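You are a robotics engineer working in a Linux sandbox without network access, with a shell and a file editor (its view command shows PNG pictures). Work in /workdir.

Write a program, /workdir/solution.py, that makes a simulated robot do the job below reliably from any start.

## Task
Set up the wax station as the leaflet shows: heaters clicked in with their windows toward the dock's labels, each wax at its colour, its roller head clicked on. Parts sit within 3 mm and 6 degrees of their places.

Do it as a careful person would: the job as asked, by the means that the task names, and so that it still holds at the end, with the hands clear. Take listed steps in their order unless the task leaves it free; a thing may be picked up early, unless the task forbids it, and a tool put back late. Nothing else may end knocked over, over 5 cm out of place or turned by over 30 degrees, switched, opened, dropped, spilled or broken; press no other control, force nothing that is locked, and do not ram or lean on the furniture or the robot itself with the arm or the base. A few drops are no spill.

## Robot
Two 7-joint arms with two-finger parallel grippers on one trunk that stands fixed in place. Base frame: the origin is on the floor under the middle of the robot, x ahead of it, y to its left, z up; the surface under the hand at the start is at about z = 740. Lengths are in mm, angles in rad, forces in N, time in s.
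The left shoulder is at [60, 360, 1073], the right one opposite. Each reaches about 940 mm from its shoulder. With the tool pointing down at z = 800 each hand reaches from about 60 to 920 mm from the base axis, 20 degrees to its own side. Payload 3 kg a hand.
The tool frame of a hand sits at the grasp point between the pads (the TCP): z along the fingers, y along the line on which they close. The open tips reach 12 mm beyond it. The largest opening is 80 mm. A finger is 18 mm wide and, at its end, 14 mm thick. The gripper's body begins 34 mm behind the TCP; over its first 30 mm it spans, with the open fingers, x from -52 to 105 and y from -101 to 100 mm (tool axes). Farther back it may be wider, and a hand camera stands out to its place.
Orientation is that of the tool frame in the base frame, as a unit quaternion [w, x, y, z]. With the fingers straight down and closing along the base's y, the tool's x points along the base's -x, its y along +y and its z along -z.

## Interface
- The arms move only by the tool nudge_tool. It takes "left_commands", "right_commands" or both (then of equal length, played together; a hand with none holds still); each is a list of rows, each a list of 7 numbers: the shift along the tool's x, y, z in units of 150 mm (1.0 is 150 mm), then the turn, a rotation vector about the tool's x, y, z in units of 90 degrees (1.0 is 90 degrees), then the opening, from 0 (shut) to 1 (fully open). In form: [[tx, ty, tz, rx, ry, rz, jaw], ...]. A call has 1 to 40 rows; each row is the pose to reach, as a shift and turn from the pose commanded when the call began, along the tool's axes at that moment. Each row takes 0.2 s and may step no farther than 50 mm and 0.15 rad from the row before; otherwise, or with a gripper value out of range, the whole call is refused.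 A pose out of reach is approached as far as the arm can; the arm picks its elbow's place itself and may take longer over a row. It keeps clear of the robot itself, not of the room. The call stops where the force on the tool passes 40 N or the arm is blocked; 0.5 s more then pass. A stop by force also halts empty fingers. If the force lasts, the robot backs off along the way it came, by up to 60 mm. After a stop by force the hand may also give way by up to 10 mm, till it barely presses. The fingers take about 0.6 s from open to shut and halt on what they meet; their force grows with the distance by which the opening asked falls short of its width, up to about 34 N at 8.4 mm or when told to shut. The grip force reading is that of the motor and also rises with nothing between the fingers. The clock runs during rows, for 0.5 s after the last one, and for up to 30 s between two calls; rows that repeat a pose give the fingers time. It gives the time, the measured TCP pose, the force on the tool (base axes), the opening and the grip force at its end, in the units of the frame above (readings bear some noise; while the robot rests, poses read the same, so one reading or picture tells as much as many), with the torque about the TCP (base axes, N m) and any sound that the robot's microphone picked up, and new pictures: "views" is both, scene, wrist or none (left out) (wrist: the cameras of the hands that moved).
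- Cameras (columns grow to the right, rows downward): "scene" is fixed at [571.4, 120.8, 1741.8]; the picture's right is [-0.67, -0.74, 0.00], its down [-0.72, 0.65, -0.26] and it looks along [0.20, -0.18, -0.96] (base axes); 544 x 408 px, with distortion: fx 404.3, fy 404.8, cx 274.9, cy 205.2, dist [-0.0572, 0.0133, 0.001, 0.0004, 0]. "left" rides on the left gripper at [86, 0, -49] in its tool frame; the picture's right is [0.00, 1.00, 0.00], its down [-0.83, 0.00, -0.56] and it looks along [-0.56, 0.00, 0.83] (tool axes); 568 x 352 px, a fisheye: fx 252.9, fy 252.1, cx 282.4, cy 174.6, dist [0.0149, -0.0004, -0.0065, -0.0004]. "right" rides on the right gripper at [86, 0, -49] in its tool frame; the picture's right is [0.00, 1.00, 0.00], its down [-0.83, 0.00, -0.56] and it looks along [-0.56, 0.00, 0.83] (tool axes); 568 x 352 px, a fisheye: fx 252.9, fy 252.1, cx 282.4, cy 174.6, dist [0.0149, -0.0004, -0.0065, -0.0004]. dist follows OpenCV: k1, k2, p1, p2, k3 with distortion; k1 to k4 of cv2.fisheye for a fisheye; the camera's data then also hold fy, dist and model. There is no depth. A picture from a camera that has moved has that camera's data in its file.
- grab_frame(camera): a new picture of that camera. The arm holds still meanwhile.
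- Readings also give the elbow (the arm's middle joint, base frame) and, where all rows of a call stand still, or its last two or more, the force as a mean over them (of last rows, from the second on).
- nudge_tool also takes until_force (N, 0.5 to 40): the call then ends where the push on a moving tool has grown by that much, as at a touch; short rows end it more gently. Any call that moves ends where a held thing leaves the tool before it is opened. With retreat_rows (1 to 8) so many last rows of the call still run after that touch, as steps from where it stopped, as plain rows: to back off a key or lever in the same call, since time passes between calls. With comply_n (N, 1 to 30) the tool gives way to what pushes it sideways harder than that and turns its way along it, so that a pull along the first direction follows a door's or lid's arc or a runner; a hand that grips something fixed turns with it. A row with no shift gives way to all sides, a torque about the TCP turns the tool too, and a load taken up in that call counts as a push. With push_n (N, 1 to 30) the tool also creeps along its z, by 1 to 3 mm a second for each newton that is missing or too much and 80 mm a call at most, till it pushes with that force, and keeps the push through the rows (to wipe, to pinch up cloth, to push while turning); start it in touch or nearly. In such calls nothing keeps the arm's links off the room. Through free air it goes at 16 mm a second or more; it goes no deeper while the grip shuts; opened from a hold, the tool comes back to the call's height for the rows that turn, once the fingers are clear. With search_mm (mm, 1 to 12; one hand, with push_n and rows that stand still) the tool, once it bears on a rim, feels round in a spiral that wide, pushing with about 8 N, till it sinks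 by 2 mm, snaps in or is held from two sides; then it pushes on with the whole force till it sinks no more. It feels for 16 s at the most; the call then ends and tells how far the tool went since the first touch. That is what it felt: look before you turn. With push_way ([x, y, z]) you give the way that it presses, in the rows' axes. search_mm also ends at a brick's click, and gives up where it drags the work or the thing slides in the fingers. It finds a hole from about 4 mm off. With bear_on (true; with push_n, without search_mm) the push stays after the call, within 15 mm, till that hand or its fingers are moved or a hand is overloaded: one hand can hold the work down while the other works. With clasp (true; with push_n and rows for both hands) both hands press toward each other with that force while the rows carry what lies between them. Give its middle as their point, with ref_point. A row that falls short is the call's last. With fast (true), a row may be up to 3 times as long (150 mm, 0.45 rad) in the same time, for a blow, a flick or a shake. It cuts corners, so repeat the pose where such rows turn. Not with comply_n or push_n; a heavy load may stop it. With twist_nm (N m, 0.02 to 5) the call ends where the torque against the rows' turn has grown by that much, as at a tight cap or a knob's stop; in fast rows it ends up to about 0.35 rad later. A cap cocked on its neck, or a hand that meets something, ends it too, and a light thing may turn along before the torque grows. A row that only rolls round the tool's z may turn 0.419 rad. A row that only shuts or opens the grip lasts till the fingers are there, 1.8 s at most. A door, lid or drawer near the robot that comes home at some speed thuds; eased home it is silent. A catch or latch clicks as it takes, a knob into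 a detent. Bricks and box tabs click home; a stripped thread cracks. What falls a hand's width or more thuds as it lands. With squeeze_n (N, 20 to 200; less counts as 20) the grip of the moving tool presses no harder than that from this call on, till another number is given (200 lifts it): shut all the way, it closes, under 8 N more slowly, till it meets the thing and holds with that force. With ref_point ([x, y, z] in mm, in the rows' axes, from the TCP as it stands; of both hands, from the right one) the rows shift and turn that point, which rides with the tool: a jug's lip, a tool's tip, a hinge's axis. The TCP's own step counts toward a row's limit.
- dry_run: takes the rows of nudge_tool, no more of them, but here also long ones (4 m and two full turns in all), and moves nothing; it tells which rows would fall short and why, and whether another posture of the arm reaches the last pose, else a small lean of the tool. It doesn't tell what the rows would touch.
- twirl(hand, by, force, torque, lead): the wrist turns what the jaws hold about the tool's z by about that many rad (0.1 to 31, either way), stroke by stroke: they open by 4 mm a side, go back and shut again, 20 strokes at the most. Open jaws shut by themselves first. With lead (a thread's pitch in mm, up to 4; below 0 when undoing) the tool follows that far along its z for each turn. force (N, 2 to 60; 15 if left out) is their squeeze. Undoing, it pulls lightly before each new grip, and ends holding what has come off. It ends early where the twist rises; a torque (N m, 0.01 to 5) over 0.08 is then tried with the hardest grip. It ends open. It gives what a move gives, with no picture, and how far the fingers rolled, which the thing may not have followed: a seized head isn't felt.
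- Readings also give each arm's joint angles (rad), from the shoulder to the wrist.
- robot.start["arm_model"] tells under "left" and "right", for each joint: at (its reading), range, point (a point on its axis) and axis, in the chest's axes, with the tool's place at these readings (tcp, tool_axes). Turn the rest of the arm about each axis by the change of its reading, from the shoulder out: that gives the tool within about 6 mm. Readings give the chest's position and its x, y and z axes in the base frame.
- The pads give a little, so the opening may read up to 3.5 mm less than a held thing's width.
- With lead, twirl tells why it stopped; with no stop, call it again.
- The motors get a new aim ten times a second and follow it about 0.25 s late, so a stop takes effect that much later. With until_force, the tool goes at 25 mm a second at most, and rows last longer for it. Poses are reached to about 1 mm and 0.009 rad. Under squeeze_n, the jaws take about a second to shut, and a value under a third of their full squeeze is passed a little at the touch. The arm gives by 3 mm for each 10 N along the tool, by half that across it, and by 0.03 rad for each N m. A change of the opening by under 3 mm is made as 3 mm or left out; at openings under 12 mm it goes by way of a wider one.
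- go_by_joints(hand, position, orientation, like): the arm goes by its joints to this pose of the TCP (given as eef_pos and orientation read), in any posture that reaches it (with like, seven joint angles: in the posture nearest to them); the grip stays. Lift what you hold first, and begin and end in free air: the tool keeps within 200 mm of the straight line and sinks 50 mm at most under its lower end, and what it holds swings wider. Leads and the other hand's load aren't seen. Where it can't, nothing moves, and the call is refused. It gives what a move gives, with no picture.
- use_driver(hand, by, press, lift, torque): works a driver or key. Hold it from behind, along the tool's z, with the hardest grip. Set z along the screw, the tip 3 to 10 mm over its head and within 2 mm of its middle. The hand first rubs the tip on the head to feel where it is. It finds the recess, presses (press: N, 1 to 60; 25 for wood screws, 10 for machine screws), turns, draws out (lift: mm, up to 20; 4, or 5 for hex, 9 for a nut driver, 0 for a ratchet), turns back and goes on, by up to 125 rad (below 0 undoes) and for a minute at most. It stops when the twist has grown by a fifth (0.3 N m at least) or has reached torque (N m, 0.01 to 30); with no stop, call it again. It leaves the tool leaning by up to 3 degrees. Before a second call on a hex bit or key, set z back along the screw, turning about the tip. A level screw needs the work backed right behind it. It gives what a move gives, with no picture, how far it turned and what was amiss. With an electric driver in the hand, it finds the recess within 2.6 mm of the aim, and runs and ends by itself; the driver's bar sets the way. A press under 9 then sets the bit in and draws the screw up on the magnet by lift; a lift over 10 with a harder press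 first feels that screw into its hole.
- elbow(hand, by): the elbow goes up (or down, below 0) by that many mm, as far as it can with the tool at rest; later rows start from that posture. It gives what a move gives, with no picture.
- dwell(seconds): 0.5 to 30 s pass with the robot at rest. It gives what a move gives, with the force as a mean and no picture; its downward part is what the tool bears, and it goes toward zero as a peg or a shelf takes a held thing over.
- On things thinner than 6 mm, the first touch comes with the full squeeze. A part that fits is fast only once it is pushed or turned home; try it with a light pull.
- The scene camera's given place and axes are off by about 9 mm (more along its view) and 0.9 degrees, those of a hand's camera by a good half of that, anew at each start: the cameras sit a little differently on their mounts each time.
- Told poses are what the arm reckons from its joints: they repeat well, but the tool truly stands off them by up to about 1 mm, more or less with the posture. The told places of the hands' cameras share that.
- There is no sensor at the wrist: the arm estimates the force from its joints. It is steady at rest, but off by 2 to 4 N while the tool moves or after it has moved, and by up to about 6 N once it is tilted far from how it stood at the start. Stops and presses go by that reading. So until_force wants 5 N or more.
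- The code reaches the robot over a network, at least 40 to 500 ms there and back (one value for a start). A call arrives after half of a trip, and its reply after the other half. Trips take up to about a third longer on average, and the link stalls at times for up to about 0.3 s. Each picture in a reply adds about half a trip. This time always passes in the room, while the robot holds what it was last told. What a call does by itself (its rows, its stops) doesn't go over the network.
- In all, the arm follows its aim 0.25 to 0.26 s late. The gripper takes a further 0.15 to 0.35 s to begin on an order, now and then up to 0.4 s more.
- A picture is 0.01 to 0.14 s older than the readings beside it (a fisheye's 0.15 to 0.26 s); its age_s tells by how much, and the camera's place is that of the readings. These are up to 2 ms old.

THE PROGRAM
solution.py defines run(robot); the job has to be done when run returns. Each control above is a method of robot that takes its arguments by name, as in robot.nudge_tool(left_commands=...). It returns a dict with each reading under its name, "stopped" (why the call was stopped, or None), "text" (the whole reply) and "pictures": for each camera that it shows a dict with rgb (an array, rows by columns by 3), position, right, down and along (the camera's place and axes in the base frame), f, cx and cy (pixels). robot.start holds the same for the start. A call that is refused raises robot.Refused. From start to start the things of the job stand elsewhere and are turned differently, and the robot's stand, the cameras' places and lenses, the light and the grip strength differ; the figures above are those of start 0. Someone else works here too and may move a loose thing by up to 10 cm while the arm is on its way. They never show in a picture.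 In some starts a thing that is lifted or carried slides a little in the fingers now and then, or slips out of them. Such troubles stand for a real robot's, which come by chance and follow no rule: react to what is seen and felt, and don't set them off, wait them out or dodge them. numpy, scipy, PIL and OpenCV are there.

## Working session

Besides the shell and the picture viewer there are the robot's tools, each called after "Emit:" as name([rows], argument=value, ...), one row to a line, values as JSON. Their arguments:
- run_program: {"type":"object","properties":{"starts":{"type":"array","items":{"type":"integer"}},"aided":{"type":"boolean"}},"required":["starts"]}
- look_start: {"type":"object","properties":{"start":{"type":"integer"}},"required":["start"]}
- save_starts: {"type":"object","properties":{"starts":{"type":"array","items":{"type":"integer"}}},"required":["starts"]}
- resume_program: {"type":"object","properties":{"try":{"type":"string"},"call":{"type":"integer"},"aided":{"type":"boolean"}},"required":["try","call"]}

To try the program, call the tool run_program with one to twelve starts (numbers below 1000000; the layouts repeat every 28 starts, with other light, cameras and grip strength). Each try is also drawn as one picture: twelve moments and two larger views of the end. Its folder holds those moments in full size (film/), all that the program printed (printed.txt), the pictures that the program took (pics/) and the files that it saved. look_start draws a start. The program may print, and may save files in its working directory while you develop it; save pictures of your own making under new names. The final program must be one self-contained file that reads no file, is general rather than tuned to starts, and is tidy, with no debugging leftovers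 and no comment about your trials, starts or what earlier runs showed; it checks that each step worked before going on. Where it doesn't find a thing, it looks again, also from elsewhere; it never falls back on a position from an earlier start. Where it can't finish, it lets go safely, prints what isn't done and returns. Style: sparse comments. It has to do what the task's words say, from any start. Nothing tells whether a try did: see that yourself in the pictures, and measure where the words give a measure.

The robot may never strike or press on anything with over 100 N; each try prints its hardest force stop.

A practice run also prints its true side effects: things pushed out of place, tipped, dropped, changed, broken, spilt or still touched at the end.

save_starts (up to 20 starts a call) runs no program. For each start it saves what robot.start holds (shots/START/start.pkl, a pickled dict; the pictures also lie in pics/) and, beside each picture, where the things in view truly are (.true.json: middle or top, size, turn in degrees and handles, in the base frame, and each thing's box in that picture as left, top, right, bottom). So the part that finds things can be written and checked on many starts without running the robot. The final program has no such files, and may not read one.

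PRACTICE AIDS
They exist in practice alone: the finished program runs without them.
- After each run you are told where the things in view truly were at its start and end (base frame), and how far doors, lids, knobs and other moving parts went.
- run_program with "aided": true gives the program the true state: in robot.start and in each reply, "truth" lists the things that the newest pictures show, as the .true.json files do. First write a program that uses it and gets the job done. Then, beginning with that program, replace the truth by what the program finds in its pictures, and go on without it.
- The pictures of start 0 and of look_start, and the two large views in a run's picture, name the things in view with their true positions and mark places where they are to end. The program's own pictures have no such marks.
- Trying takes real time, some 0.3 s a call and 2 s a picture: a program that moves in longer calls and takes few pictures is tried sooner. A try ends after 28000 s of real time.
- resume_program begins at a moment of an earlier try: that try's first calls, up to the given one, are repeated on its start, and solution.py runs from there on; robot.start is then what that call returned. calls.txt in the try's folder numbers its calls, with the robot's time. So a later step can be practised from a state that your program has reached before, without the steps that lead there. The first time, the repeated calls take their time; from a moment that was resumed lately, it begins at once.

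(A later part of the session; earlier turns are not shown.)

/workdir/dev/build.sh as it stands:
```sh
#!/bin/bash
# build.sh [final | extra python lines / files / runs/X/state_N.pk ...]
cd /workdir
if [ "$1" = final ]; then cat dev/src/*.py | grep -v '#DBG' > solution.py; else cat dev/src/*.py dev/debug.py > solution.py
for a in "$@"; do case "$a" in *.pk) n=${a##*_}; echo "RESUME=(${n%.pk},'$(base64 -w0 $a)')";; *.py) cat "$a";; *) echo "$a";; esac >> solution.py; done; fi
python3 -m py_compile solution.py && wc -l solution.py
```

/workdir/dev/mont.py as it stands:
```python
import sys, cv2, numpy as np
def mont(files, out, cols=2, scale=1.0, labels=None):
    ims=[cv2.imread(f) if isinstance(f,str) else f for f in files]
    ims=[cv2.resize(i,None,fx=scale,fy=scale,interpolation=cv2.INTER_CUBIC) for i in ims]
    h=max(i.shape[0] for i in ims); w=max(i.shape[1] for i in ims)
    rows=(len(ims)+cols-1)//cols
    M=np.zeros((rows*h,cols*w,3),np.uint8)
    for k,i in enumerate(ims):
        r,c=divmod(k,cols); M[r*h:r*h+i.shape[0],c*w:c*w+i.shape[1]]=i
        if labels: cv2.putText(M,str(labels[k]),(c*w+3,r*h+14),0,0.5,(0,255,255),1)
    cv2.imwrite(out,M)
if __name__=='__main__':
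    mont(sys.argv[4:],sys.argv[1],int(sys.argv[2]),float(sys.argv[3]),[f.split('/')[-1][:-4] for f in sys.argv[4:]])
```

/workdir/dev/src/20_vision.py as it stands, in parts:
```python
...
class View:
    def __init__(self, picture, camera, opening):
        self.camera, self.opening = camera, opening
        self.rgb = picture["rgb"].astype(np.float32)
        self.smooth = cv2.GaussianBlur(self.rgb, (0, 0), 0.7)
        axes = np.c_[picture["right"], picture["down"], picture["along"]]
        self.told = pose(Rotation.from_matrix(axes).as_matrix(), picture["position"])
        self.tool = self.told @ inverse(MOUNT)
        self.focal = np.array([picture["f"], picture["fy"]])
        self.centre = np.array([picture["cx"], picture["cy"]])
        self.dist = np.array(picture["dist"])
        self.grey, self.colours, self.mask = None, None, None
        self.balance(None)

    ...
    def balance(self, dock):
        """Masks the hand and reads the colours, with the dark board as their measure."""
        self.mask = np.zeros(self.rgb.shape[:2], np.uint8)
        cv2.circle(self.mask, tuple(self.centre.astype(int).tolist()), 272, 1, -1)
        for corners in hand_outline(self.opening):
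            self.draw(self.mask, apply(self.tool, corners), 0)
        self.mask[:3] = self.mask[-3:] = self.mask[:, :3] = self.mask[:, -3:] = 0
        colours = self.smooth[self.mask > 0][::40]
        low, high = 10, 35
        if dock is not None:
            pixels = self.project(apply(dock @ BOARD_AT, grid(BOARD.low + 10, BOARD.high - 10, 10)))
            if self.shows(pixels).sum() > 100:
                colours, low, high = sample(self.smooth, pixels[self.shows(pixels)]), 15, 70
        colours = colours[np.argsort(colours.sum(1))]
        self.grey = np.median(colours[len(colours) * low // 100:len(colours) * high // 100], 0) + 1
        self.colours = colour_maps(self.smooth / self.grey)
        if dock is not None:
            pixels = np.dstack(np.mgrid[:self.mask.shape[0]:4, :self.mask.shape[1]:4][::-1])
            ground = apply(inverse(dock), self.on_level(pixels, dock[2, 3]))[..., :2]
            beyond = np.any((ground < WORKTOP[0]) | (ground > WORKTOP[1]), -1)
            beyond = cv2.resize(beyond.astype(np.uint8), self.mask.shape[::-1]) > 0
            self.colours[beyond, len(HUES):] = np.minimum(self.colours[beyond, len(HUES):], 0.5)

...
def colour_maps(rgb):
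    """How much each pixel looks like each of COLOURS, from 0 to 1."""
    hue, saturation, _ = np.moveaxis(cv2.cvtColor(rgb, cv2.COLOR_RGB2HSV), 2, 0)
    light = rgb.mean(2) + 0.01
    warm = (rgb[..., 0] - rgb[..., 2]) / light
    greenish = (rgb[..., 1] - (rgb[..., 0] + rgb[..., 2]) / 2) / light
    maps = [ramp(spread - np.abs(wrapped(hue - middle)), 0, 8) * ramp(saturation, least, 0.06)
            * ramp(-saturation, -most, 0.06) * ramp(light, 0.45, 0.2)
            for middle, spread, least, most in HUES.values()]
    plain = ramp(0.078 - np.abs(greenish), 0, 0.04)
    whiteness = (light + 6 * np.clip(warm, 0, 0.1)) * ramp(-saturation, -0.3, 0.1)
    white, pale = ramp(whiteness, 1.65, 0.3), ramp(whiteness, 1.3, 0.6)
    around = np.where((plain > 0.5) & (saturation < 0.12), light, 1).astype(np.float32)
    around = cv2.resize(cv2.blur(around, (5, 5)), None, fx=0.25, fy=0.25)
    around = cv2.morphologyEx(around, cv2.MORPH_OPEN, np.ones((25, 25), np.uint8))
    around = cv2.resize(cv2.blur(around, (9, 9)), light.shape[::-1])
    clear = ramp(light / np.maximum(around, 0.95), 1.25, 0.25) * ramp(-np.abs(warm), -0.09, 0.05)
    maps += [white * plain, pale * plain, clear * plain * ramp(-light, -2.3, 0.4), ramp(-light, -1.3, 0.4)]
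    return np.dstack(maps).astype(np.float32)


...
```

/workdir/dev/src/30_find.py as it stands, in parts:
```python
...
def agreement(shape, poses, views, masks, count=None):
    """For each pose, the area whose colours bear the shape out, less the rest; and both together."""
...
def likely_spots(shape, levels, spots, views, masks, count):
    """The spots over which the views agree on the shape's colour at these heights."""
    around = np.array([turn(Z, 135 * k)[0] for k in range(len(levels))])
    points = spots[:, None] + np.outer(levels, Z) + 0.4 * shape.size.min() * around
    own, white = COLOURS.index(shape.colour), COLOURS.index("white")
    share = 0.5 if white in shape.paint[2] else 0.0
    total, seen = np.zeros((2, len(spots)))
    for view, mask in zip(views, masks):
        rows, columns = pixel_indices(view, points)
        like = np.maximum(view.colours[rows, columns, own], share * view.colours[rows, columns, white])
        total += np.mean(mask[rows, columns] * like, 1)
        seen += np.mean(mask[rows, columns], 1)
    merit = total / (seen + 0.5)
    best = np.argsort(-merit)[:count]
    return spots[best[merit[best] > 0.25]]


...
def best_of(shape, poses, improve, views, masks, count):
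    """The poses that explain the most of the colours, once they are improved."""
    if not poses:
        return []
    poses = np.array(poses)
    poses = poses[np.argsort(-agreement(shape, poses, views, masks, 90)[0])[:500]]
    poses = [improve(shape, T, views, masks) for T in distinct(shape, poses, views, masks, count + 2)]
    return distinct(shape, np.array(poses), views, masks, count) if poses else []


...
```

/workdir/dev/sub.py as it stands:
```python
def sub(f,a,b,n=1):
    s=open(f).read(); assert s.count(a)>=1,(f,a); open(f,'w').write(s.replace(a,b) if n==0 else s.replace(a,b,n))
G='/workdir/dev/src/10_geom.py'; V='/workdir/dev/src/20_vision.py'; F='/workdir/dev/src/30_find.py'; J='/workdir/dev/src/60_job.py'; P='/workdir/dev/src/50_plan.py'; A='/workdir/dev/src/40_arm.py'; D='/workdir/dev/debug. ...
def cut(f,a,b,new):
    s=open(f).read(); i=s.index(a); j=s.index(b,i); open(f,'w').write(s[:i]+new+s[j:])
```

```bash
cd /workdir; for s in 365 366 369 370 372 373 374 376 377 378 380; do echo "--- $s: $(cat runs/026_start$s/printed.txt | tr '\n' ' ' | cut -c1-200)"; grep "SETBACK\|NOTE\|UNSEEN\|SLID" runs/026_start$s/fine.txt | cut -c1-140; done
```

```text
--- 365: 
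SETBACK the rose wax slipped out
SETBACK things aren't where they were
--- 366: 
--- 369: 
SETBACK the cover slipped out
SETBACK the cover slipped out at [786.   -9.1 813.5]
SETBACK the cover slipped out
  in hand cover 0.41 0.38 0.60 SLID change [0.6 1.5 0.6] [10.4 -0.4  0. ] at [702.1 -38.8 792.6] yaw 90 tilt 10
SETBACK the cover slipped out at [760.9 -59.3 813.3]
SETBACK the cover slipped out
  in hand cover 0.22 0.55 SLID change [-0.3 -5.7  2.6] [-0.2 -0.3 -0.1] at [ 690.1 -146.8  795.2] yaw 70 tilt 0
  in hand oil bottle 0.59 0.79 SLID change [-0.6  0.7 -1.8] [1.1 0.4 0. ] at [ 794.  -145.4  860.3] yaw -15 tilt 1
--- 370: 
SETBACK the heater slipped out
  in hand oil bottle 0.48 0.73 SLID change [-0.6  0.7 -3.6] [0.9 0.8 0. ] at [ 794.9 -144.9  859.5] yaw -15 tilt 1
--- 372: 
SETBACK things aren't where they were
--- 373: 
SETBACK things aren't where they were
SETBACK things aren't where they were
--- 374: 
--- 376: 
SETBACK things aren't where they were
  in hand cover 0.35 0.55 SLID change [ 4.3  0.4 -0.4] [ 0.1 -0.8 -0.2] at [638.  -22.9 792.7] yaw -110 tilt 1
--- 377: 
--- 378: 
  in hand honey wax 0.32 0.73 SLID change [ -0.1  -1.7 -17.1] [-2.8  0.1  0. ] at [796.8 125.6 915. ] yaw -90 tilt 3
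  in hand honey wax 0.50 0.76 SLID change [ 0.5 -1.2 -7.5] [ 0.7 -0.1 -0. ] at [805.2 124.9 924.9] yaw -90 tilt 1
SETBACK the pink roller head slipped out at [708.8  -4.4 855.5]
SETBACK the pink roller head slipped out
--- 380: 
  in hand heater 0.74 0.90 SLID change [ 0.4  0.6 -1.1] [0.5 0.2 0.1] at [816.  -26.3 854.5] yaw -90 tilt 1
```

```bash
cd /workdir; cat dev/lib.py | head -50; cat dev/t_find.py; grep -n "" runs/026_start367/calls.txt | head -3; ls runs/026_start367/pics | wc -l; ls -la --time-style=full-iso runs/026_start367/fine.txt runs/026_start365/fine.txt runs/026_start369/fine.txt runs/026_start380/fine.txt; ls -d --time-style=full-iso -l runs/026_*/film
```

```text
import glob, pickle, json, sys, time
for _f in sorted(glob.glob('/workdir/dev/src/*.py')): exec(compile(open(_f).read(),_f,'exec'))
exec(open('/workdir/dev/debug.py').read())
def log(*a,level=0): print(*a)
np.set_printoptions(precision=2,suppress=True,linewidth=200)
sys.path.insert(0,'/workdir/dev')
from mont import mont
def shape_of(n):
    if 'dock' in n: return DOCK
    if 'heater' in n: return HEATER
    if 'cover' in n: return COVER
    if 'bottle' in n: return BOTTLE
    if 'tray' in n: return TRAY
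    for c,w in WAXES.items():
        if w+' wax' in n: return WAX[c]
        if c+' roller' in n: return HEAD[c]
class Lazy:
    def __init__(s,S,cams): s.S,s.cams,s.site,s.cache=S,cams,None,{}
    def __getitem__(s,i):
        if i not in s.cache:
            if len(s.cache)>40: s.cache.pop(next(iter(s.cache)))
            x=s.S[i]; v=View(x['pic'],s.cams[x['cam']],x['read'][x['cam']+'_opening'])
            if s.site is not None: v.balance(s.site)
            s.cache[i]=v
        return s.cache[i]
    def keys(s): return [i for i,x in enumerate(s.S) if x['cam']!='scene']
    def __iter__(s): return iter(s.keys())
    def __len__(s): return len(s.S)
    def values(s): return [s[i] for i in s.keys()]
    def items(s): return [(i,s[i]) for i in s.keys()]
def load(run):
    import os
    if os.path.exists(f'/workdir/runs/{run}/shots.pkl'): S=pickle.load(open(f'/workdir/runs/{run}/shots.pkl','rb'))
    else:
        S=[]; f=open(f'/workdir/runs/{run}/shots.pk','rb')
        while f.peek(1): S.append(pickle.load(f))
    cams={'left':Camera(),'right':Camera()}
    V=Lazy(S,cams)
    T={}
    for s in S:
        for t in s['truth'] or []: T[(t['name'],tuple(t['centre']))]=t
    return S,cams,V,list(T.values())
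def true_pose(t):
    sh=shape_of(t['name']); R=turn(Z,t['yaw'])
    return pose(R,np.array(t['centre'])-Z*t['size'][2]/2)
def draw(view,group,sc=3,reach=3,others=(),crop=None,found=True):
    im=cv2.resize(view.rgb[...,::-1].astype(np.uint8),None,fx=sc,fy=sc,interpolation=cv2.INTER_CUBIC)
    m=cv2.resize(view.mask,None,fx=sc,fy=sc,interpolation=cv2.INTER_NEAREST)
    cv2.drawContours(im,cv2.findContours(m,cv2.RETR_LIST,cv2.CHAIN_APPROX_NONE)[0],-1,(255,255,0),1)
    e=Edges(view,group,reach,others)
exec(open('/workdir/dev/lib.py').read())
import os
def layout(n):
    T={}
    for f in glob.glob(f'/workdir/shots/{n%28}/pics/*.true.json'):
        for t in json.load(open(f))['things']: T[(t['name'],tuple(t['centre']))]=t
    return list(T.values())
for r in sys.argv[1:]:
    r=os.path.basename(r); TR=layout(int(r.split('start')[1])); t0=time.time()
    if r[:3] in ('008','009'):
        S,cams,V,TR=load(r); V=list(V.values()); d=true_pose([t for t in TR if 'dock' in t['name']][0])
        d=calibrate(V,d,0.02)
        for v in V: v.balance(d)
    else:
        V,st=load_state(r); V=[V[i] for i in range(1,17)]; d=st['site']
    sc=Scene(d); known=[(DOCK,d)]; out=[]
    for sh in [TRAY,*WAX.values(),BOTTLE,HEATER,HEATER,HEATER,*HEAD.values(),COVER,COVER,COVER,COVER,HEATER]:
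        T,q=sc.search(sh,V,known)
        if T is None: out.append(sh.kind[:4]+' none'); continue
        p=Part(sh,'');p.pose=T;p.orient(V,known);T=p.pose
        m=apply(T,sh.middle)
        t=min([t for t in TR if shape_of(t['name']) is sh] or [dict(centre=[0,0,0],yaw=0,tilt=0)],key=lambda t:np.linalg.norm(m-t['centre']))
        e=np.linalg.norm(m-t['centre']); dy=wrapped(heading(T[:3,0])-t['yaw'],360 if sh is HEATER else 180) if is_upright(T) and sh is not BOTTLE else 0
        out.append('%s%.0f'%(sh.kind[:2],q*100)+(' ev%.0f/%.0f'%tuple(p.evidence) if sh is HEATER and q>0.3 and p.evidence.min()<0.6 else '')+(' !%.0f/%.0f'%(e,dy) if (e>3 or abs(dy)>3) and q>0.3 else ''))
        if q>0.3: known.append((sh,T))
    print(r,'%.0fs'%(time.time()-t0),', '.join(out),flush=True)
1:1 4.3 s nudge_tool
2:2 8.9 s nudge_tool
3:3 14.0 s nudge_tool
40
-rw-r--r-- 1 agent agent 74252 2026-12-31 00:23:05.499759345 +0000 runs/026_start365/fine.txt
-rw-r--r-- 1 agent agent  4814 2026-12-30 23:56:50.344993819 +0000 runs/026_start367/fine.txt
-rw-r--r-- 1 agent agent 87914 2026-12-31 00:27:22.611768743 +0000 runs/026_start369/fine.txt
-rw-r--r-- 1 agent agent 68618 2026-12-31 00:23:16.551759749 +0000 runs/026_start380/fine.txt
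drwxr-xr-x 2 agent agent 4096 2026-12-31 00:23:24.719760048 +0000 runs/026_start365/film
drwxr-xr-x 2 agent agent 4096 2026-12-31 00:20:41.735754091 +0000 runs/026_start366/film
drwxr-xr-x 2 agent agent 4096 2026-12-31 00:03:04.243715441 +0000 runs/026_start367/film
drwxr-xr-x 2 agent agent 4096 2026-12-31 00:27:46.503769616 +0000 runs/026_start369/film
drwxr-xr-x 2 agent agent 4096 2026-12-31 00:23:12.151759589 +0000 runs/026_start370/film
drwxr-xr-x 2 agent agent 4096 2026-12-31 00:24:29.975762433 +0000 runs/026_start372/film
drwxr-xr-x 2 agent agent 4096 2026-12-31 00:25:44.723765165 +0000 runs/026_start373/film
drwxr-xr-x 2 agent agent 4096 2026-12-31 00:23:25.795760087 +0000 runs/026_start374/film
drwxr-xr-x 2 agent agent 4096 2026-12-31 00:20:40.963754063 +0000 runs/026_start376/film
drwxr-xr-x 2 agent agent 4096 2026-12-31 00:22:10.139757322 +0000 runs/026_start377/film
drwxr-xr-x 2 agent agent 4096 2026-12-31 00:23:42.063760682 +0000 runs/026_start378/film
drwxr-xr-x 2 agent agent 4096 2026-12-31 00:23:35.039760425 +0000 runs/026_start380/film
```

```bash
cd /workdir; grep -n "" runs/026_start374/fine.txt | grep -i -B7 -A6 "passe\|40 N\|overload\|force on the tool passed" | cut -c1-260 | head -40; echo; grep -n -B9 -A2 "SETBACK" runs/026_start369/fine.txt | sed 's/ q \[[^]]*\]//' | cut -c1-230 | head -60
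```

```text
181:    l 3 {} jaw 65 -> [860.3  49.6 882.8] off [0.  0.1 0. ] 0.1 F [ 0.3 -0.4 -1.8] op 64.7 q [ 0.5  1.  -0.1  1.2 -0.5  0.3 -2.3] 222.3  
182:    l 3 {} jaw 65 -> [859.7  49.9 922.7] off [-0.6  0.3 -0.1] 0.2 F [ 0.8  1.8 -0.9] op 64.7 q [ 0.4  0.9 -0.1  1.2 -0.5  0.4 -2.3] 223.6  
183:    [shot 29 call 128]
184:  in seat heater 0.0 0.89 0.95 [ 0.5 -0.4  2.3]
185:    l 1 {} jaw 65 -> [859.8  49.8 922.9] off [0.3 0.2 0.2] 0.2 F [ 0.7  1.4 -1. ] op 64.7 q [ 0.4  0.9 -0.1  1.2 -0.5  0.4 -2.3] 225.0  
186:    l 3 {} jaw 42 -> [859.8  49.8 922.9] off [0. 0. 0.] 0.0 F [ 0.7  1.5 -0.9] op 41.8 q [ 0.4  0.9 -0.1  1.2 -0.5  0.4 -2.3] 226.8  
187:    l 18 {'until_force': 8} jaw 42 -> [859.9  48.4 882.6] off [ 0.4 -1.2 12. ] 0.3 F [ 1.4  1.2 -1. ] op 41.8 q [ 0.5  1.  -0.1  1.2 -0.5  0.3 -2.3] 231.1 stopped in row 18 (left hand): the force on the tool changed by as much as was asked; the commanded p
188:    l 8 {'push_n': 18, 'push_way': [-0.641143166891525, 0.005124568827139813, 0.7674041818641869], 'comply_n': 3} jaw 42 -> [861.2  48.5 881.1] off [ 1.3  0.1 -1.5] 0.8 F [-1.7  2.   0.9] op 41.5 q [ 0.5  1.  -0.1  1.2 -0.5  0.3 -2.3] 233.1 stopped in row 
189:    l 8 {'push_n': 29, 'push_way': [-0.6508080915123897, -0.0004878741284748535, 0.7592421155341922], 'comply_n': 3} jaw 42 -> [860.8  48.5 880.9] off [-0.4  0.  -0.2] 1.1 F [-0.4  2.1 28.1] op 41.4 q [ 0.5  1.  -0.2  1.2 -0.5  0.3 -2.2] 235.5  
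190:    l 8 {'push_n': 3, 'push_way': [-0.6656130454191497, -0.0011570482857468866, 0.7462961443067418], 'comply_n': 3} jaw 42 -> [860.8  48.8 881.1] off [0.  0.3 0.2] 0.8 F [ 1.8 -0.3  3.1] op 41.5 q [ 0.5  1.  -0.1  1.2 -0.5  0.3 -2.2] 237.8  
191:  pressed: left 0.5 True 
192:    l 2 {} jaw 42 -> [860.2  49.8 907.7] off [-0.6  1.  -3.4] 0.3 F [ 0.5  0.5 -2. ] op 41.8 q [ 0.4  1.  -0.1  1.2 -0.5  0.3 -2.3] 239.0  
193:    l 1 {} jaw 42 -> [860.9  48.3 912.1] off [ 0.1 -0.5  1. ] 0.3 F [-0.5  0.8 -1.3] op 41.8 q [ 0.4  1.  -0.1  1.2 -0.5  0.3 -2.3] 239.9  
194:===== wax yellow

486-  before grip cover 0.60 shown 1.00 moved [-0.6 -1.7  0. ] at [734.4 -21.8 771.9] yaw -93 tilt 0
487-    l 5 {'until_force': 12} jaw 68 -> [733.4 -23.2 823. ] off [-1.  -1.4  0.1] 0.3 F [2.2 1.8 1. ] op 67.9 647.9  
488-    l 1 {} jaw 68 -> [734.9 -21.8 823.6] off [ 0.5 -0.   0.7] 0.2 F [ 0.8 -0.2  1.4] op 67.9 648.9  
489-    [shot 62 call 355]
490-  before grip cover 0.77 shown 1.00 moved [0.2 1.7 0. ] at [734.6 -20.  771.9] yaw -93 tilt 0
491-    l 1 {} jaw 68 -> [734.  -19.9 821.9] off [-0.6  0.1 -1. ] 0.4 F [ 1.1  2.  -0.6] op 67.9 650.3  
492-    l 6 {'until_force': 8} jaw 68 -> [734.7 -20.3 795.8] off [ 0.1 -0.3  0.9] 0.4 F [0.3 1.3 0.9] op 67.9 652.4  
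493-    l 3 {'squeeze_n': 20} jaw 0 -> [734.7 -20.2 795.9] off [0.  0.1 0.1] 0.0 F [0.3 1.3 1. ] op 55.8 654.4  
494-    l 4 {} jaw 0 -> [734.4 -20.6 821.1] off [-0.3 -0.4  0.2] 0.4 F [0.7 2.2 1.9] op 44.5 656.1 stopped in row 4 (left hand): the held thing left the tool; the commanded pose is now the measured one 
495:SETBACK the cover slipped out
496-    l 3 {} jaw 56 -> [734.5 -20.5 821. ] off [ 0.1  0.1 -0.1] 0.0 F [0.8 2.4 1.8] op 56.6 658.1  
497-    l 3 {} jaw 56 -> [734.2 -20.2 860.8] off [-0.3  0.3 -0.2] 0.0 F [-0.4  3.4  0.3] op 56.6 659.5  
--
555-  before grip cover 0.66 shown 1.00 moved [ 0.9 -1.1  0. ] at [739.  -24.4 771.9] yaw -94 tilt 0
556-    l 6 {'until_force': 12} jaw 68 -> [739.1 -24.4 823.3] off [0.1 0.  0.4] 0.2 F [ 1.2  2.5 -0.8] op 67.5 756.7  
557-    [shot 74 call 411]
558-  before grip cover 0.78 shown 1.00 moved [-1.3  0.5  0. ] at [737.8 -24.  771.9] yaw -93 tilt 0
559-    l 1 {} jaw 68 -> [738.2 -24.5 822.2] off [ 0.4 -0.5 -0.7] 0.5 F [0.4 1.  1.5] op 67.5 758.2  
560-    l 6 {'until_force': 8} jaw 68 -> [737.8 -24.4 795.8] off [ 0.  -0.4  0.9] 0.1 F [0.3 1.8 0.6] op 67.5 760.2  
561-    l 3 {'squeeze_n': 20} jaw 0 -> [737.8 -24.2 795.8] off [0.  0.2 0. ] 0.1 F [0.4 1.7 0.4] op 55.8 762.4  
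562-    l 4 {} jaw 0 -> [737.1 -23.8 820.6] off [-0.7  0.4 -0.2] 0.0 F [ 1.4  1.  -0.5] op 55.8 764.0  
563-    l 14 {} jaw 0 -> [786.1  -9.2 860.5] off [ -27.9   -8.9 -137.4] 1.2 F [-0.5  0.8  1.2] op 48.8 765.9 stopped in row 6 (left hand): the held thing left the tool; the commanded pose is now the measured one 
564:SETBACK the cover slipped out at [786.   -9.1 813.5]
565:SETBACK the cover slipped out
566-    l 3 {} jaw 61 -> [786.2  -8.8 860.4] off [ 0.1  0.4 -0.1] 0.2 F [-0.3 -0.2  0.7] op 60.8 767.7  
567-    l 3 {} jaw 61 -> [786.3  -9.5 900.1] off [ 0.1 -0.7 -0.3] 0.2 F [1.  0.3 0.9] op 60.8 769.1  
--
645-  before grip cover 0.63 shown 1.00 moved [1.3 0.2 0. ] at [701.4 -40.1 771.9] yaw -92 tilt 0
646-    r 6 {'until_force': 12} jaw 68 -> [701.2 -40.4 823. ] off [-0.2 -0.3  0.1] 0.3 F [ 1.9  2.  -0.3] op 67.5 901.6  
647-    [shot 87 call 483]
648-  before grip cover 0.81 shown 1.00 moved [-0.4 -1.6  0. ] at [701.  -41.7 771.9] yaw -92 tilt 0
649-    r 1 {} jaw 68 -> [701.  -41.8 823.1] off [ 0.  -0.1  0.2] 0.4 F [ 1.5  2.8 -0.2] op 67.5 903.0  
650-    r 6 {'until_force': 8} jaw 68 -> [702.  -41.8 795. ] off [ 1.  -0.1  0.1] 0.5 F [ 3.9  3.1 -1.1] op 67.5 905.0  
651-    r 3 {'squeeze_n': 20} jaw 0 -> [701.9 -42.4 795.1] off [-0.1 -0.6  0.1] 0.3 F [ 2.4  2.8 -0.1] op 55.8 906.9  
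652-    r 4 {} jaw 0 -> [701.8 -42.3 819.9] off [-0.1  0.1 -0.2] 0.0 F [ 2.9  1.4 -1.5] op 55.8 908.5  
653-    r 14 {} jaw 0 -> [760.9 -59.2 860.3] off [ -54.1   15.4 -137.6] 0.8 F [ 1.5  3.5 -0.7] op 31.6 910.5 stopped in row 6 (right hand): the held thing left the tool; the commanded pose is now the measured one 
654:SETBACK the cover slipped out at [760.9 -59.3 813.3]
655:SETBACK the cover slipped out
656-    r 3 {} jaw 44 -> [760.9 -59.2 860.1] off [ 0.   0.  -0.2] 0.0 F [1.8 2.5 0.1] op 43.7 912.2  
657-    r 3 {} jaw 44 -> [760.6 -59.2 899.8] off [-0.3  0.  -0.3] 0.1 F [ 2.9  1.7 -2. ] op 43.7 913.6  
```

```bash
cd /workdir; grep -n "\.rgb\|\.colours" dev/src/*.py | cut -c1-170; cat > /tmp/e.py <<'EOF'
exec(open('dev/sub.py').read())
sub(V,"""        self.rgb = picture["rgb"].astype(np.float32)
        self.smooth = cv2.GaussianBlur(self.rgb, (0, 0), 0.7)
""","""        self.smooth = cv2.GaussianBlur(picture["rgb"].astype(np.float32), (0, 0), 0.7)
""")
sub(V,"np.zeros(self.rgb.shape[:2], np.uint8)","np.zeros(self.smooth.shape[:2], np.uint8)")
sub(V,"return np.dstack(maps).astype(np.float32)","return np.dstack([like.astype(np.float16) for like in maps])")
sub(F,"""    poses = np.array(poses)
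    poses = poses[np.argsort(-agreement(shape, poses, views, masks, 90)[0])[:500]]
""","""    poses = np.array(poses)
    scores = [agreement(shape, poses[k:k + 1000], views, masks, 90)[0] for k in range(0, len(poses), 1000)]
    poses = poses[np.argsort(-np.concatenate(scores))[:500]]
""")
sub(F,"""        total += np.mean(mask[rows, columns] * like, 1)
""","""        total += np.mean(mask[rows, columns] * like, 1, dtype=float)
""")
EOF
python3 /tmp/e.py; sed -i 's/view\.rgb/view.smooth/' dev/lib.py; OMP_NUM_THREADS=1 timeout 500 python3 dev/t_mem.py 026_start367
```

```text
dev/src/20_vision.py:27:        self.rgb = picture["rgb"].astype(np.float32)
dev/src/20_vision.py:28:        self.smooth = cv2.GaussianBlur(self.rgb, (0, 0), 0.7)
dev/src/20_vision.py:35:        self.grey, self.colours, self.mask = None, None, None
dev/src/20_vision.py:71:        self.mask = np.zeros(self.rgb.shape[:2], np.uint8)
dev/src/20_vision.py:84:        self.colours = colour_maps(self.smooth / self.grey)
dev/src/20_vision.py:90:            self.colours[beyond, len(HUES):] = np.minimum(self.colours[beyond, len(HUES):], 0.5)
dev/src/30_find.py:51:        score += np.bincount(n, weights * (2 * view.colours[rows, columns, colours[p]] - 1), len(poses))
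dev/src/30_find.py:65:        like = np.maximum(view.colours[rows, columns, own], share * view.colours[rows, columns, white])
dev/src/60_job.py:395:            coloured = view.colours[rows, columns, colours[tops]][view.mask[rows, columns] > 0]
start (96, 96)
rough (123, 141)
views (242, 243)
cal [853.4   17.01 747.9 ] (243, 243)
scrap tray 0.51 at [ 885.06 -375.18  751.9 ] yaw 90 tilt 0 1.3s (253, 254)
honey wax 0.78 at [ 775.08 -289.31  805.9 ] yaw 78 tilt 0 1.1s (253, 254)
rose wax 0.79 at [ 845.9  -245.17  805.9 ] yaw 92 tilt 0 1.2s (253, 254)
aloe wax 0.64 at [ 616.71 -368.5   753.28] yaw -28 tilt 91 3.1s (253, 254)
oil bottle 0.66 at [ 664.03 -138.29  803.9 ] yaw -92 tilt 0 1.6s (253, 254)
heater 0.85 at [679.91 277.04 797.9 ] yaw 97 tilt 0 1.6s (253, 255)
heater 0.82 at [769.65 262.53 797.9 ] yaw 84 tilt 0 1.5s (253, 255)
heater 0.70 at [859.82 272.12 797.9 ] yaw 91 tilt 0 1.4s (253, 255)
yellow roller head 0.80 at [654.36  62.46 761.8 ] yaw 94 tilt 0 0.9s (253, 255)
pink roller head 0.77 at [651.96 -27.64 761.8 ] yaw 80 tilt 0 0.9s (253, 255)
green roller head 0.75 at [656.8  152.53 761.8 ] yaw 88 tilt 0 1.0s (253, 255)
cover 0.80 at [736.34 130.44 771.9 ] yaw 93 tilt 0 1.1s (244, 257)
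cover 0.78 at [739.84 -41.82 771.9 ] yaw 1 tilt 0 1.1s (244, 257)
cover 0.72 at [756.33  56.89 771.9 ] yaw 119 tilt 0 0.9s (244, 257)
```

```bash
cd /workdir/dev; (OMP_NUM_THREADS=1 /usr/bin/env python3 - <<'EOF'
import sys,resource
sys.argv=['t_top.py','0','4']
exec(open('t_top.py').read())
print('peak MB',resource.getrusage(resource.RUSAGE_SELF).ru_maxrss//1024)
EOF
) 2>&1 | tail -6; cd ..; dev/build.sh
```

```text
0 L23 head post 2 [-24. -96.] r(cover)4 l12 l3 r0 7s
1 L13 head post 1 [-57. -90.] l(cover)3 l21 l3 l0 7s
2 L23 wax post 1 [226. -89.] r(wax)1 r4 l0 5s
3 L22 heater post 0 [-200.  -68.] l13 l2 l1 7s
peak MB 116
2014 solution.py
```

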